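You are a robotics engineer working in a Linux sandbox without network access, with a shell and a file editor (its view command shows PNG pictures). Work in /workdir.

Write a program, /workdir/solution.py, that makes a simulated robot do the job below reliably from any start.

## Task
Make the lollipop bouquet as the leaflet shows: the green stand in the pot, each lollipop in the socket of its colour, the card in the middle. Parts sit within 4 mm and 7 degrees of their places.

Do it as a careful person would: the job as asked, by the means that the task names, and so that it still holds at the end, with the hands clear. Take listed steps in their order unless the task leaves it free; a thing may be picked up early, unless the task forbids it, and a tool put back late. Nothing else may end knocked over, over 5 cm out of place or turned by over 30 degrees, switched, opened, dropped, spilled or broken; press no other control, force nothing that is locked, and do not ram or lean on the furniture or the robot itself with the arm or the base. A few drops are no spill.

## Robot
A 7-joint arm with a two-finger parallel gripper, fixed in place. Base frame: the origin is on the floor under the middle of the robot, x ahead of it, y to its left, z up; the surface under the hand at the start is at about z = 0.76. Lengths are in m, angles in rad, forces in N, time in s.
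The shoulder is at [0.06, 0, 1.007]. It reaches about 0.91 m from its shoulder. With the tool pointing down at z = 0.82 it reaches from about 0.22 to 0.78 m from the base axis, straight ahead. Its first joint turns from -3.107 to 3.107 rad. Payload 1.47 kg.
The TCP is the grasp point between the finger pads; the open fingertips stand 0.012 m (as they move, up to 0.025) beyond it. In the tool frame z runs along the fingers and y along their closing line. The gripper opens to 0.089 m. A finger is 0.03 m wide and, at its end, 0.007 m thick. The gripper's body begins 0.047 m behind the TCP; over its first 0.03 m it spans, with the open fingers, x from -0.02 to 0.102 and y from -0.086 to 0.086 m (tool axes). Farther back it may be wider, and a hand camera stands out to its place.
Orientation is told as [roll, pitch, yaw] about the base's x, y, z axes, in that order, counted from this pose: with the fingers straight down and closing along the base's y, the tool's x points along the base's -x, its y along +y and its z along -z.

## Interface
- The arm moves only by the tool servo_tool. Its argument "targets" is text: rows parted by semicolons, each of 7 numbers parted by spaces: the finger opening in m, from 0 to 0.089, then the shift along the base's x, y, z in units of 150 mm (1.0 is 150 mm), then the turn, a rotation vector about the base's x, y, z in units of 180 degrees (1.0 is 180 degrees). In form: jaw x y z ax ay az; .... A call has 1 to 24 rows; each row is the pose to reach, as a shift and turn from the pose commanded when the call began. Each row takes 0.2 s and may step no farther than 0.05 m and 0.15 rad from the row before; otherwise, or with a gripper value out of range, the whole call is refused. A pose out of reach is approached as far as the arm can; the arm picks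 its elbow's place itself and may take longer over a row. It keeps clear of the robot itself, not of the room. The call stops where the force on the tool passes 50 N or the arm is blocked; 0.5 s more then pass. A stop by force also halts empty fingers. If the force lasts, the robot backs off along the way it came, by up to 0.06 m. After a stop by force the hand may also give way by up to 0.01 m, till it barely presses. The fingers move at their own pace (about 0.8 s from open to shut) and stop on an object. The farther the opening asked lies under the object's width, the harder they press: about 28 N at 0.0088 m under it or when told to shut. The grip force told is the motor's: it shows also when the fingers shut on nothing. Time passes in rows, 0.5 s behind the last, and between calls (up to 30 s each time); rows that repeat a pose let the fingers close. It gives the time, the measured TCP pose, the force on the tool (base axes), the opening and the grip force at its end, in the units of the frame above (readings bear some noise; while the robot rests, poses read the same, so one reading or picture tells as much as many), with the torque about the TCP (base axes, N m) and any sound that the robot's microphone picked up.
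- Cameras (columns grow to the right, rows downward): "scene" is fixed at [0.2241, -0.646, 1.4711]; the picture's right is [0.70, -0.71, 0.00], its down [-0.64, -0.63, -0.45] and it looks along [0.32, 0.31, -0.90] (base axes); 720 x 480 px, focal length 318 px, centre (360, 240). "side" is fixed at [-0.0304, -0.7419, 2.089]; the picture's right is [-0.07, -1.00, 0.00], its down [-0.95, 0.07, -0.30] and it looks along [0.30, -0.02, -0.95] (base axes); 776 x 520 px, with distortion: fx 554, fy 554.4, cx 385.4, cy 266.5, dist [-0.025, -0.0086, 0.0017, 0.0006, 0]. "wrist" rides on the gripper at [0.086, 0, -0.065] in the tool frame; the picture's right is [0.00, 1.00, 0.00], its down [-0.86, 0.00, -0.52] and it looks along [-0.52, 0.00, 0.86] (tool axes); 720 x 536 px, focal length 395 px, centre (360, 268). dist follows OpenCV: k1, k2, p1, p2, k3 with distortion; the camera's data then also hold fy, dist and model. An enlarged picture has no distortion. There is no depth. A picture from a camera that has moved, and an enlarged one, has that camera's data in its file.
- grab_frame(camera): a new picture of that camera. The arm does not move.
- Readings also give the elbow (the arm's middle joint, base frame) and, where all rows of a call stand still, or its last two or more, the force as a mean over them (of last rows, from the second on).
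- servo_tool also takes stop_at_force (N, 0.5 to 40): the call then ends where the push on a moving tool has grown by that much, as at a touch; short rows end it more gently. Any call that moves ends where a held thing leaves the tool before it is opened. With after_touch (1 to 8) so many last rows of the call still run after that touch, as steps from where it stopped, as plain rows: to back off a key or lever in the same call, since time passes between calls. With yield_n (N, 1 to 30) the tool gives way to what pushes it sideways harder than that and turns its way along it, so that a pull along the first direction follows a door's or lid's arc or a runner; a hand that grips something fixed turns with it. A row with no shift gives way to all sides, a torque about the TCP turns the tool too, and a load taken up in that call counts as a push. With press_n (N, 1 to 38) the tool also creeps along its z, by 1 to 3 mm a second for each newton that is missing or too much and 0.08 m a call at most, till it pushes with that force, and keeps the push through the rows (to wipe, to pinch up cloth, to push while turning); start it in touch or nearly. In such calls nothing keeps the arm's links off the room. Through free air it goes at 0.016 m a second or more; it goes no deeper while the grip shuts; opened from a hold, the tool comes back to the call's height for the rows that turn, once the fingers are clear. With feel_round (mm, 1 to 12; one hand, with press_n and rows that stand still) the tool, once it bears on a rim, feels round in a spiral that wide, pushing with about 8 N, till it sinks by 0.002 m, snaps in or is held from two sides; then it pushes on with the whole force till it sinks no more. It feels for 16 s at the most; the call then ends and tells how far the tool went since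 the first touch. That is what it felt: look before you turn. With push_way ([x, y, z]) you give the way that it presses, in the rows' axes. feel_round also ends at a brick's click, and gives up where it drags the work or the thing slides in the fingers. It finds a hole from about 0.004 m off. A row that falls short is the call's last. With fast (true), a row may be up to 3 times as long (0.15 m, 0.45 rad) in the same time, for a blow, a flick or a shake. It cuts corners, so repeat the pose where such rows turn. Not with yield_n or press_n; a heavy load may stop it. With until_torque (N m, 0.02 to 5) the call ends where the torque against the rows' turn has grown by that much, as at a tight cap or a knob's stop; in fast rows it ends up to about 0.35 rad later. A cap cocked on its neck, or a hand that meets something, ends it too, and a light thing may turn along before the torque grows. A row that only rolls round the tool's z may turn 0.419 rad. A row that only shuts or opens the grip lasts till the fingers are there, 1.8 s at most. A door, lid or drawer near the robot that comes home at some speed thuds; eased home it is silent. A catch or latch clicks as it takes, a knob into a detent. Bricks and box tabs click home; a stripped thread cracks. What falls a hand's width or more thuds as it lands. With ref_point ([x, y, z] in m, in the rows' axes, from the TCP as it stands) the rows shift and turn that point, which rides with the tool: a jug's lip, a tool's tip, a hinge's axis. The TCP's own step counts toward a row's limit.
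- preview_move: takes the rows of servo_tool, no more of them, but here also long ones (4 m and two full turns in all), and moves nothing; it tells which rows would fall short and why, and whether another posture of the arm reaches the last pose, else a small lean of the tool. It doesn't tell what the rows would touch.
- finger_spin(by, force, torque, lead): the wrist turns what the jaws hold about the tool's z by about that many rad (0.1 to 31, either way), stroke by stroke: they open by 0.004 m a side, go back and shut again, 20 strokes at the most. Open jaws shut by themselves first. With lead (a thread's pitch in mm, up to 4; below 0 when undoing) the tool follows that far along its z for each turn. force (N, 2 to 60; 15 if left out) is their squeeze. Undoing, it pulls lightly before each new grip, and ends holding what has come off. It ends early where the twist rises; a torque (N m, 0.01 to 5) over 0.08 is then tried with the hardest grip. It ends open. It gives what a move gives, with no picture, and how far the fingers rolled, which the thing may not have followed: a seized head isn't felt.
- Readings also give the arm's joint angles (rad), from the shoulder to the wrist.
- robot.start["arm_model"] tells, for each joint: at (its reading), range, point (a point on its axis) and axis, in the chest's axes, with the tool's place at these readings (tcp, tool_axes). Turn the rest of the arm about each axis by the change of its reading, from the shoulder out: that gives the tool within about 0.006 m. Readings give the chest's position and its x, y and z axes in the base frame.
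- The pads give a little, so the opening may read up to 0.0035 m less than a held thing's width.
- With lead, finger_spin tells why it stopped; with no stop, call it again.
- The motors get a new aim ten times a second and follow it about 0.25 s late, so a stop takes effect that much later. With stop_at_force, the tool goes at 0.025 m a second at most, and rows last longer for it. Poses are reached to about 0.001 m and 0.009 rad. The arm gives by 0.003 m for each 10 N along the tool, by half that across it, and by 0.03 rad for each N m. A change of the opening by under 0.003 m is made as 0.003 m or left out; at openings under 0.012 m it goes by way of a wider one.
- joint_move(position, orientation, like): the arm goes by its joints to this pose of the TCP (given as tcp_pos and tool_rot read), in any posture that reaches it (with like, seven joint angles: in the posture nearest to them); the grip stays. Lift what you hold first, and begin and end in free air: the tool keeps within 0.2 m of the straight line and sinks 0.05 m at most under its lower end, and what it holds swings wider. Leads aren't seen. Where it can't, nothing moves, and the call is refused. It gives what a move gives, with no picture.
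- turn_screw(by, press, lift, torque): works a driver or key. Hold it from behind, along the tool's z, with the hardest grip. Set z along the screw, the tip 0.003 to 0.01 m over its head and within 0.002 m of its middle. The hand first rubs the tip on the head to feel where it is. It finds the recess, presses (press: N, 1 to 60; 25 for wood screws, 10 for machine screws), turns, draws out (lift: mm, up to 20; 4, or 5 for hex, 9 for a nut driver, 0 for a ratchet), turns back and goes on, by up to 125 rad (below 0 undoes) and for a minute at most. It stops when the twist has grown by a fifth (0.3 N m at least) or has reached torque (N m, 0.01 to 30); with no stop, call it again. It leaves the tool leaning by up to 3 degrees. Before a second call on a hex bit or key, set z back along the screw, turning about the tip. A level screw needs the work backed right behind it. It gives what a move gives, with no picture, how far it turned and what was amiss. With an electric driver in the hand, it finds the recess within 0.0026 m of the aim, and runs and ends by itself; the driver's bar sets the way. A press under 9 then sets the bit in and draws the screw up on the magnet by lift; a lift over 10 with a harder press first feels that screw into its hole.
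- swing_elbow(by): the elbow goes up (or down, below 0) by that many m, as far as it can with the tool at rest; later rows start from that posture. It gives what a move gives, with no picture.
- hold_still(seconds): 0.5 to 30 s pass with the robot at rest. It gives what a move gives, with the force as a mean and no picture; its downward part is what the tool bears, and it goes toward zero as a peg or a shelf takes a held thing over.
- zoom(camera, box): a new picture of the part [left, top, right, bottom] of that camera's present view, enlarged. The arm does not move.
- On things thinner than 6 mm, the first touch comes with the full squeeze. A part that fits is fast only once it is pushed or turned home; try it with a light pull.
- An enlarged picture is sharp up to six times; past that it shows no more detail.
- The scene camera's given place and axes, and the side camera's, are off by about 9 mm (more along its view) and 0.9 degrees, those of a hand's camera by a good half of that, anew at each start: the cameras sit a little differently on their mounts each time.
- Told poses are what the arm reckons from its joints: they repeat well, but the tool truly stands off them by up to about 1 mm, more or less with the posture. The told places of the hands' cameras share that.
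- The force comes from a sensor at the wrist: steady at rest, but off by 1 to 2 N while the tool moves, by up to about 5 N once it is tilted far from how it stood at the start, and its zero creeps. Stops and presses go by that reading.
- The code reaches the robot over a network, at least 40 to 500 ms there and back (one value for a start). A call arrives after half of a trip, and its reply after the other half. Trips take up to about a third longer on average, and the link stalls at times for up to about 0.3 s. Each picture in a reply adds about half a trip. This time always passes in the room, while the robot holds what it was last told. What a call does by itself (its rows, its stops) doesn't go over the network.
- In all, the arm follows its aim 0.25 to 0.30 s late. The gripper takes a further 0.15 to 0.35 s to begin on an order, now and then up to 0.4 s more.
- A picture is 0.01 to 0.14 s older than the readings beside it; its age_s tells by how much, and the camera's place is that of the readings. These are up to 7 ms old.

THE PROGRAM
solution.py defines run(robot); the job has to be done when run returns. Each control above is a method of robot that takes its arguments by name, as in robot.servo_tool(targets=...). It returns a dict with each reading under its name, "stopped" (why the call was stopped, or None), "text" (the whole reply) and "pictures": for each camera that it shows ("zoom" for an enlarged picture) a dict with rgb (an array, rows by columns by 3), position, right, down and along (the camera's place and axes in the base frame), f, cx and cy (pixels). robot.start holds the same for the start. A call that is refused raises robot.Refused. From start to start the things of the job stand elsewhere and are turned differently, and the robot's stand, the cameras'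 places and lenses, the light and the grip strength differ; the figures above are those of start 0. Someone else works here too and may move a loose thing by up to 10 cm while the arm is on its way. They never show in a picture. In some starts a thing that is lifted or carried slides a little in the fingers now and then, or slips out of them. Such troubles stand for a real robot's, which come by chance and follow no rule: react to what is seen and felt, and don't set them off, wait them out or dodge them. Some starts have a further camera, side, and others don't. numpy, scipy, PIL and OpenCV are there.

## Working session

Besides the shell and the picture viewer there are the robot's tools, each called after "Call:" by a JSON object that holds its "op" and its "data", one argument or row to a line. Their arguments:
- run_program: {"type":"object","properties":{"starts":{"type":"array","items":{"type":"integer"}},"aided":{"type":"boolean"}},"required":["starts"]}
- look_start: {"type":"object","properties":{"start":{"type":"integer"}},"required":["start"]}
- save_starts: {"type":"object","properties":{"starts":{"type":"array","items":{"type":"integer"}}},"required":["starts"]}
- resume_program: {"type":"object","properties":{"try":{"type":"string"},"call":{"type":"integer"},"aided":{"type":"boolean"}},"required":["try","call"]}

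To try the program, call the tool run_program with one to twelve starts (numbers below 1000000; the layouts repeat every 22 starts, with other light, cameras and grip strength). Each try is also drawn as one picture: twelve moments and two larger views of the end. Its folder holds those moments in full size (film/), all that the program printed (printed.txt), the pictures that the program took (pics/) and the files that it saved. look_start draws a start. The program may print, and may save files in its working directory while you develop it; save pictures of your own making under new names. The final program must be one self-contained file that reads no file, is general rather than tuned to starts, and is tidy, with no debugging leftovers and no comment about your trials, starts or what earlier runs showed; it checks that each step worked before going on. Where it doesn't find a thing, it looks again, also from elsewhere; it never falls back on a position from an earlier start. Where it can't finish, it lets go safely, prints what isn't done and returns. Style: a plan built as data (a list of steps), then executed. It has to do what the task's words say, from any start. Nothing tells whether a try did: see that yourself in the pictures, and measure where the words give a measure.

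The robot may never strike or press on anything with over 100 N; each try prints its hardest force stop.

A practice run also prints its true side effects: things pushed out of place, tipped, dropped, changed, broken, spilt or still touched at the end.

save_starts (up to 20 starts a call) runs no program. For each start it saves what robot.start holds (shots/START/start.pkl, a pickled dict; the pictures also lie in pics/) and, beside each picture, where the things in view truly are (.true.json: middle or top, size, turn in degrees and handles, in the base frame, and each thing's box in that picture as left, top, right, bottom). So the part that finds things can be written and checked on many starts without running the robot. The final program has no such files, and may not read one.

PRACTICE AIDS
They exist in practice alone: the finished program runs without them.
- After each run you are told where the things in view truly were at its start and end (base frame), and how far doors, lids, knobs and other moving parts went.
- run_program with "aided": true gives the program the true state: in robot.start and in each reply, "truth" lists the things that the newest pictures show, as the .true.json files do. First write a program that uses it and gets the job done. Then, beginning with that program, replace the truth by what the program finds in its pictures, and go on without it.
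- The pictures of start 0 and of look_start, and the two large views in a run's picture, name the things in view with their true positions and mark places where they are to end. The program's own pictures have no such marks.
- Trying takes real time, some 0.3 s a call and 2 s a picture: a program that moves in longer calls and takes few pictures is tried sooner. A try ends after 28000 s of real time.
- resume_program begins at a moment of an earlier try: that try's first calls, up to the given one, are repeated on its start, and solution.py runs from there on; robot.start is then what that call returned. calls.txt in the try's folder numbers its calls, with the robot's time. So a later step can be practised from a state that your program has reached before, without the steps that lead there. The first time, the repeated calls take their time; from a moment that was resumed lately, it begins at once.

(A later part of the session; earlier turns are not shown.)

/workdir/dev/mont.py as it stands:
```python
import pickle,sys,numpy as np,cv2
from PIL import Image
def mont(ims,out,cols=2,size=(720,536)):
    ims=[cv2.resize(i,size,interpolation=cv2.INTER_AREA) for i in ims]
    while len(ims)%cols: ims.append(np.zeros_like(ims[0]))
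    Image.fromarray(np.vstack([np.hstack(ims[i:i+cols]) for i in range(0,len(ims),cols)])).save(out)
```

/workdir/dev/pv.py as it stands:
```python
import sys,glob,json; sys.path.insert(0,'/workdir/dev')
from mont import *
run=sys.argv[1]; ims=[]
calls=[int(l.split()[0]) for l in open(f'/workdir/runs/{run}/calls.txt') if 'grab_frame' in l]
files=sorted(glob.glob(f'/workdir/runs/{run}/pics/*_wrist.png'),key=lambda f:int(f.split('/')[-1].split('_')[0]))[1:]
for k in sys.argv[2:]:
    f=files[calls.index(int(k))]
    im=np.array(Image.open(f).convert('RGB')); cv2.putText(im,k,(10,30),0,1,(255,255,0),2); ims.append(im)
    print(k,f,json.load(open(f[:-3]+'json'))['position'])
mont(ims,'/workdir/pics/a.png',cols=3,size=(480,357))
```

```bash
cd /workdir; python3 - <<'EOF'
import numpy as np
# pot xy, pot turn, stand xy, stand turn, red, yellow, blue, orange, purple, card xy, card turn
D={451:((.368,-.486),133,(.369,-.486),-137,[(.34,-.454),(.331,-.505),(.374,-.529),(.411,-.494),(.39,-.448)],(.37,-.486),-137),
452:((.227,-.407),146,(.228,-.406),-124,[(.192,-.383),(.194,-.433),(.242,-.447),(.271,-.404),(.24,-.365)],(.227,-.407),-124),
453:((.44,-.539),-99,(.44,-.539),-99,[(.398,-.533),(.422,-.578),(.471,-.57),(.478,-.519),(.434,-.497)],(.441,-.539),-99),
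454:((.247,-.584),-134,(.248,-.584),-134,[(.217,-.554),(.21,-.604),(.255,-.626),(.291,-.59),(.268,-.546)],(.248,-.584),-134),
455:((.284,-.473),-123,(.284,-.473),-123,[(.248,-.449),(.251,-.5),(.299,-.513),(.327,-.471),(.296,-.432)],(.284,-.473),-123),
456:((.453,-.48),149,(.453,-.479),-121,[(.417,-.457),(.421,-.508),(.47,-.519),(.496,-.476),(.464,-.438)],(.453,-.479),-121),
457:((.192,-.438),45,(.193,-.438),-135,[(.163,-.408),(.155,-.458),(.199,-.481),(.236,-.445),(.213,-.4)],(.193,-.439),-135),
458:((.429,-.534),-141,(.43,-.534),-141,[(.403,-.5),(.39,-.549),(.432,-.577),(.472,-.545),(.453,-.498)],(.43,-.534),-142),
459:((.302,-.548),62,(.303,-.548),-118,[(.265,-.527),(.272,-.578),(.322,-.586),(.345,-.542),(.31,-.506)],(.303,-.548),-117),
460:((.367,-.521),56,(.368,-.521),-124,[(.332,-.497),(.334,-.548),(.382,-.561),(.411,-.519),(.38,-.48)],(.368,-.521),-124),
461:((.326,-.541),-108,(.327,-.541),-108,[(.286,-.527),(.301,-.575),(.352,-.576),(.368,-.528),(.327,-.498)],(.326,-.541),-108)}
for k,(p,pt,s,st,L,c,ct) in D.items():
    a=np.radians(st-90+72*np.arange(5)); want=np.array(s)+0.043*np.c_[np.cos(a),np.sin(a)]
    print(k,'stand %.1f mm %d deg'%(1e3*np.hypot(*np.subtract(s,p)),(st-pt+45)%90-45),'lollipops',(1e3*np.hypot(*(np.array(L)-want).T)).round(1),'card %.1f mm %d deg'%(1e3*np.hypot(*np.subtract(c,s)),ct-st))
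EOF
grep -h . runs/048_start44[1-9]/printed.txt runs/048_start450/printed.txt | sort | uniq -c; sed -n 14,50p runs/049_start452/calls.txt | tr '\n' ';'; python3 dev/pv.py 049_start452 $(awk '$4=="grab_frame" && $1>16 {print $1}' runs/049_start452/calls.txt | head -12)
```

```text
451 stand 1.0 mm 0 deg lollipops [0.6 1.3 0.4 0.3 0.4] card 1.0 mm 0 deg
452 stand 1.4 mm 0 deg lollipops [1.1 0.5 0.9 0.5 0.4] card 1.4 mm 0 deg
453 stand 0.0 mm 0 deg lollipops [0.9 1.7 0.8 0.6 0.9] card 1.0 mm 0 deg
454 stand 1.0 mm 0 deg lollipops [0.1 0.2 0.6 0.4 1.3] card 0.0 mm 0 deg
455 stand 0.0 mm 0 deg lollipops [0.6 0.4 0.4 0.3 1. ] card 0.0 mm 0 deg
456 stand 1.0 mm 0 deg lollipops [0.9 0.9 0.5 0.8 1.6] card 0.0 mm 0 deg
457 stand 1.0 mm 0 deg lollipops [0.6 0.6 0.9 0.6 0.6] card 1.0 mm 0 deg
458 stand 1.0 mm 0 deg lollipops [0.6 0.4 0.3 0.5 0.4] card 0.0 mm -1 deg
459 stand 1.0 mm 0 deg lollipops [0.8 0.1 0.7 0.6 0.6] card 0.0 mm 1 deg
460 stand 1.0 mm 0 deg lollipops [0.4 0.5 0.8 0.5 0.4] card 0.0 mm 0 deg
461 stand 1.0 mm 0 deg lollipops [0.7 1.1 0.3 0.3 0. ] card 1.0 mm 0 deg
     10 The bouquet is done.
      3 Trouble with the green stand in the pot: the stand is not where it was.
      3 Trouble with the yellow lollipop in its socket: no grasp was found.
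      1 Trouble with the yellow lollipop in its socket: the yellow lollipop left the fingers.
      2 Trouble with the yellow lollipop within reach: no grasp was found.
14 20.8 s joint_move;15 22.9 s joint_move;16 24.9 s joint_move;17 25.1 s grab_frame;18 55.3 s servo_tool;19 57.3 s joint_move;20 59.4 s joint_move;21 61.4 s joint_move;22 63.3 s joint_move;23 65.1 s joint_move;24 65.3 s grab_frame;25 68.1 s servo_tool;26 68.2 s grab_frame;27 69.6 s servo_tool;28 73.0 s servo_tool;29 73.2 s grab_frame;30 74.8 s servo_tool;31 78.9 s servo_tool;32 79.0 s grab_frame;33 80.2 s joint_move;34 81.7 s joint_move;35 83.2 s joint_move;36 84.8 s joint_move;37 86.6 s joint_move;38 87.5 s servo_tool;39 88.8 s servo_tool;40 90.0 s joint_move;41 91.8 s joint_move;42 93.8 s joint_move;43 95.3 s servo_tool;44 95.5 s grab_frame;45 97.4 s joint_move;46 99.3 s joint_move;47 99.5 s grab_frame;48 101.7 s joint_move;49 101.8 s grab_frame;50 103.2 s joint_move;17 /workdir/runs/049_start452/pics/021_wrist.png [0.3001, -0.2646, 1.1476]
24 /workdir/runs/049_start452/pics/030_wrist.png [0.2698, -0.4712, 0.971]
26 /workdir/runs/049_start452/pics/033_wrist.png [0.27, -0.4715, 0.9266]
29 /workdir/runs/049_start452/pics/036_wrist.png [0.2702, -0.472, 0.8895]
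32 /workdir/runs/049_start452/pics/041_wrist.png [0.2699, -0.4719, 0.97]
44 /workdir/runs/049_start452/pics/056_wrist.png [0.4862, -0.1019, 1.1493]
47 /workdir/runs/049_start452/pics/059_wrist.png [0.6133, -0.3141, 1.1486]
49 /workdir/runs/049_start452/pics/062_wrist.png [0.4379, -0.4901, 1.1486]
51 /workdir/runs/049_start452/pics/064_wrist.png [0.2379, -0.6459, 1.1482]
54 /workdir/runs/049_start452/pics/068_wrist.png [0.0753, -0.4547, 1.1488]
56 /workdir/runs/049_start452/pics/070_wrist.png [0.282, -0.2915, 1.1481]
62 /workdir/runs/049_start452/pics/078_wrist.png [0.3086, -0.3071, 1.0218]
```

View /workdir/runs/049_start452/film.png

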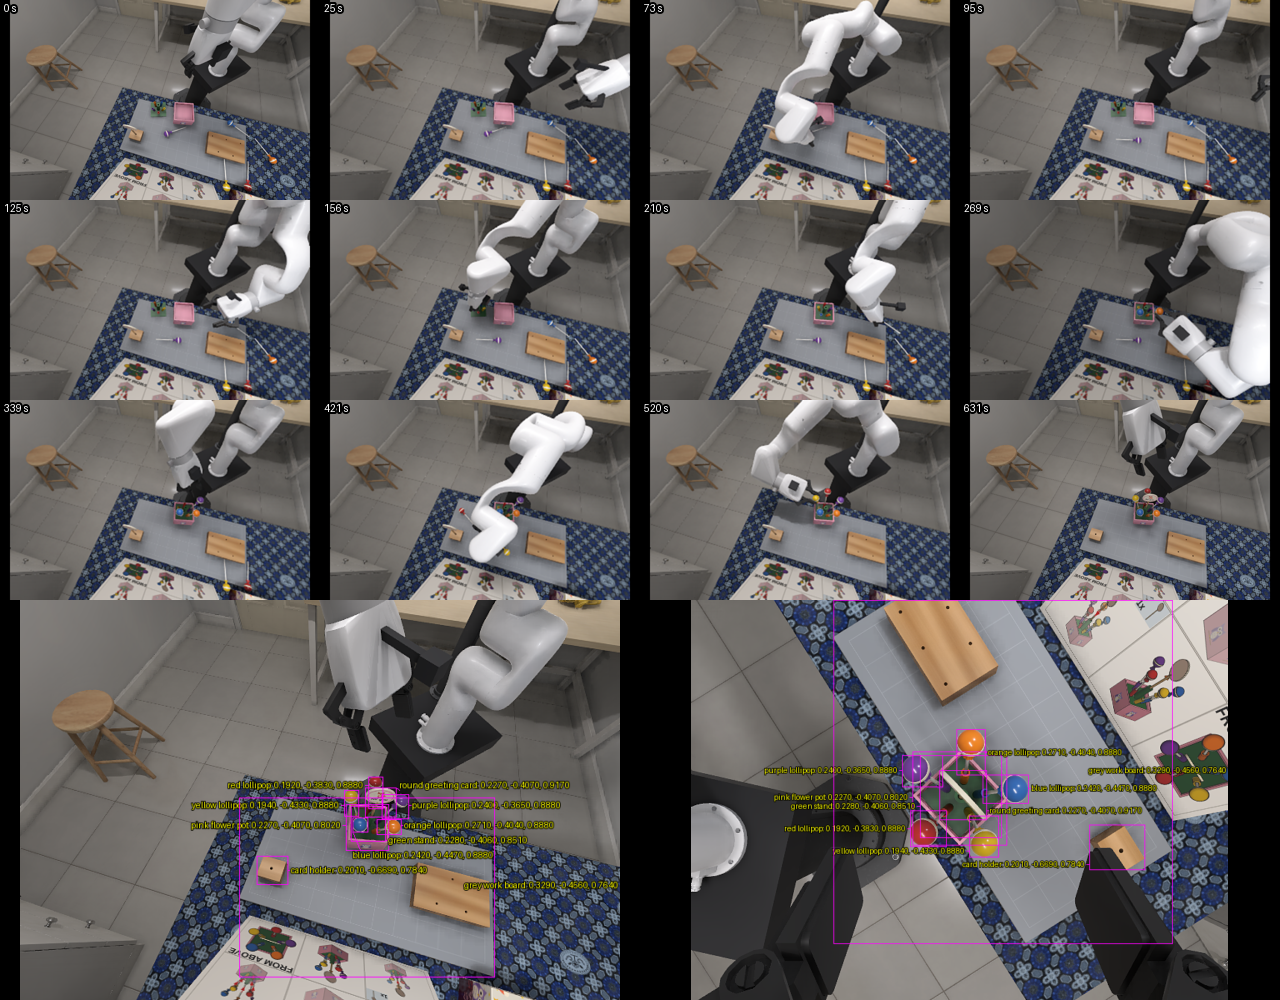

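```bash
cd /workdir; cmp solution.py runs/049_start461/solution.py && echo "same file as tested"; sed -n 1,30p solution.py; grep -nE "^\s*(import|from) " solution.py; grep -niE "start [0-9]|trial|debug|todo|earlier run|open\(|np\.load|imread|truth" solution.py; grep -n "print(" solution.py; awk 'length>120' solution.py | wc -l
```

```text
same file as tested
"""Builds the lollipop bouquet: the stand into the pot, each lollipop into its socket, the card into the middle.

The hand camera tours the table, and models of the things are fitted to the edges in its pictures. For each part a
planner picks a grasp that suits both the taking and the placing. Hand and part are aimed by sight and set down by feel.
PLAN, at the end of the file, lists the steps; each is tried until its check holds. Lengths are in metres.
"""
import copy
import itertools
from collections import defaultdict, namedtuple
from contextlib import suppress
from functools import cached_property, lru_cache

import cv2
import numpy as np
from scipy.ndimage import gaussian_filter1d
from scipy.spatial.transform import Rotation


# ---------------------------------------------------------------- geometry

X, Y, Z = np.eye(3)


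def norm(v):
    return np.linalg.norm(v, axis=-1)


def unit(v):
    v = np.asarray(v, float)
    return v / np.maximum(norm(v), 1e-12)[..., None]
7:import copy
8:import itertools
9:from collections import defaultdict, namedtuple
10:from contextlib import suppress
11:from functools import cached_property, lru_cache
13:import cv2
14:import numpy as np
15:from scipy.ndimage import gaussian_filter1d
16:from scipy.spatial.transform import Rotation
386:            todo = np.flatnonzero((merit < 0.2) & (norm(wrists) < 0.73))
387:            if not len(todo):
389:            seeds = np.tile([0, 0.3, swivel, 1.5, 0, 1.2, 0], (len(todo), 1))
390:            seeds[:, 0] = np.arctan2(wrists[todo, 1], wrists[todo, 0]) - 0.7 * swivel
391:            seeds[:, 6] = -turn_between(self.forward(seeds)[:, :3, :3], poses[todo, :3, :3])[:, 2]
392:            joints, value = self.solve(poses[todo], seeds, swivel)
394:            better = value > merit[todo]
395:            best[todo[better]], merit[todo[better]] = joints[better], value[better]
1943:            print(f"Trouble while looking around: {trouble}.")
2065:            print(f"Trouble with {step.words}: {trouble}.")
2078:        print(f"Stopped: {trouble}.")
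2080:    print("Not done: " + "; ".join(step.words for step in left) + "." if left else "The bouquet is done.")
0
```

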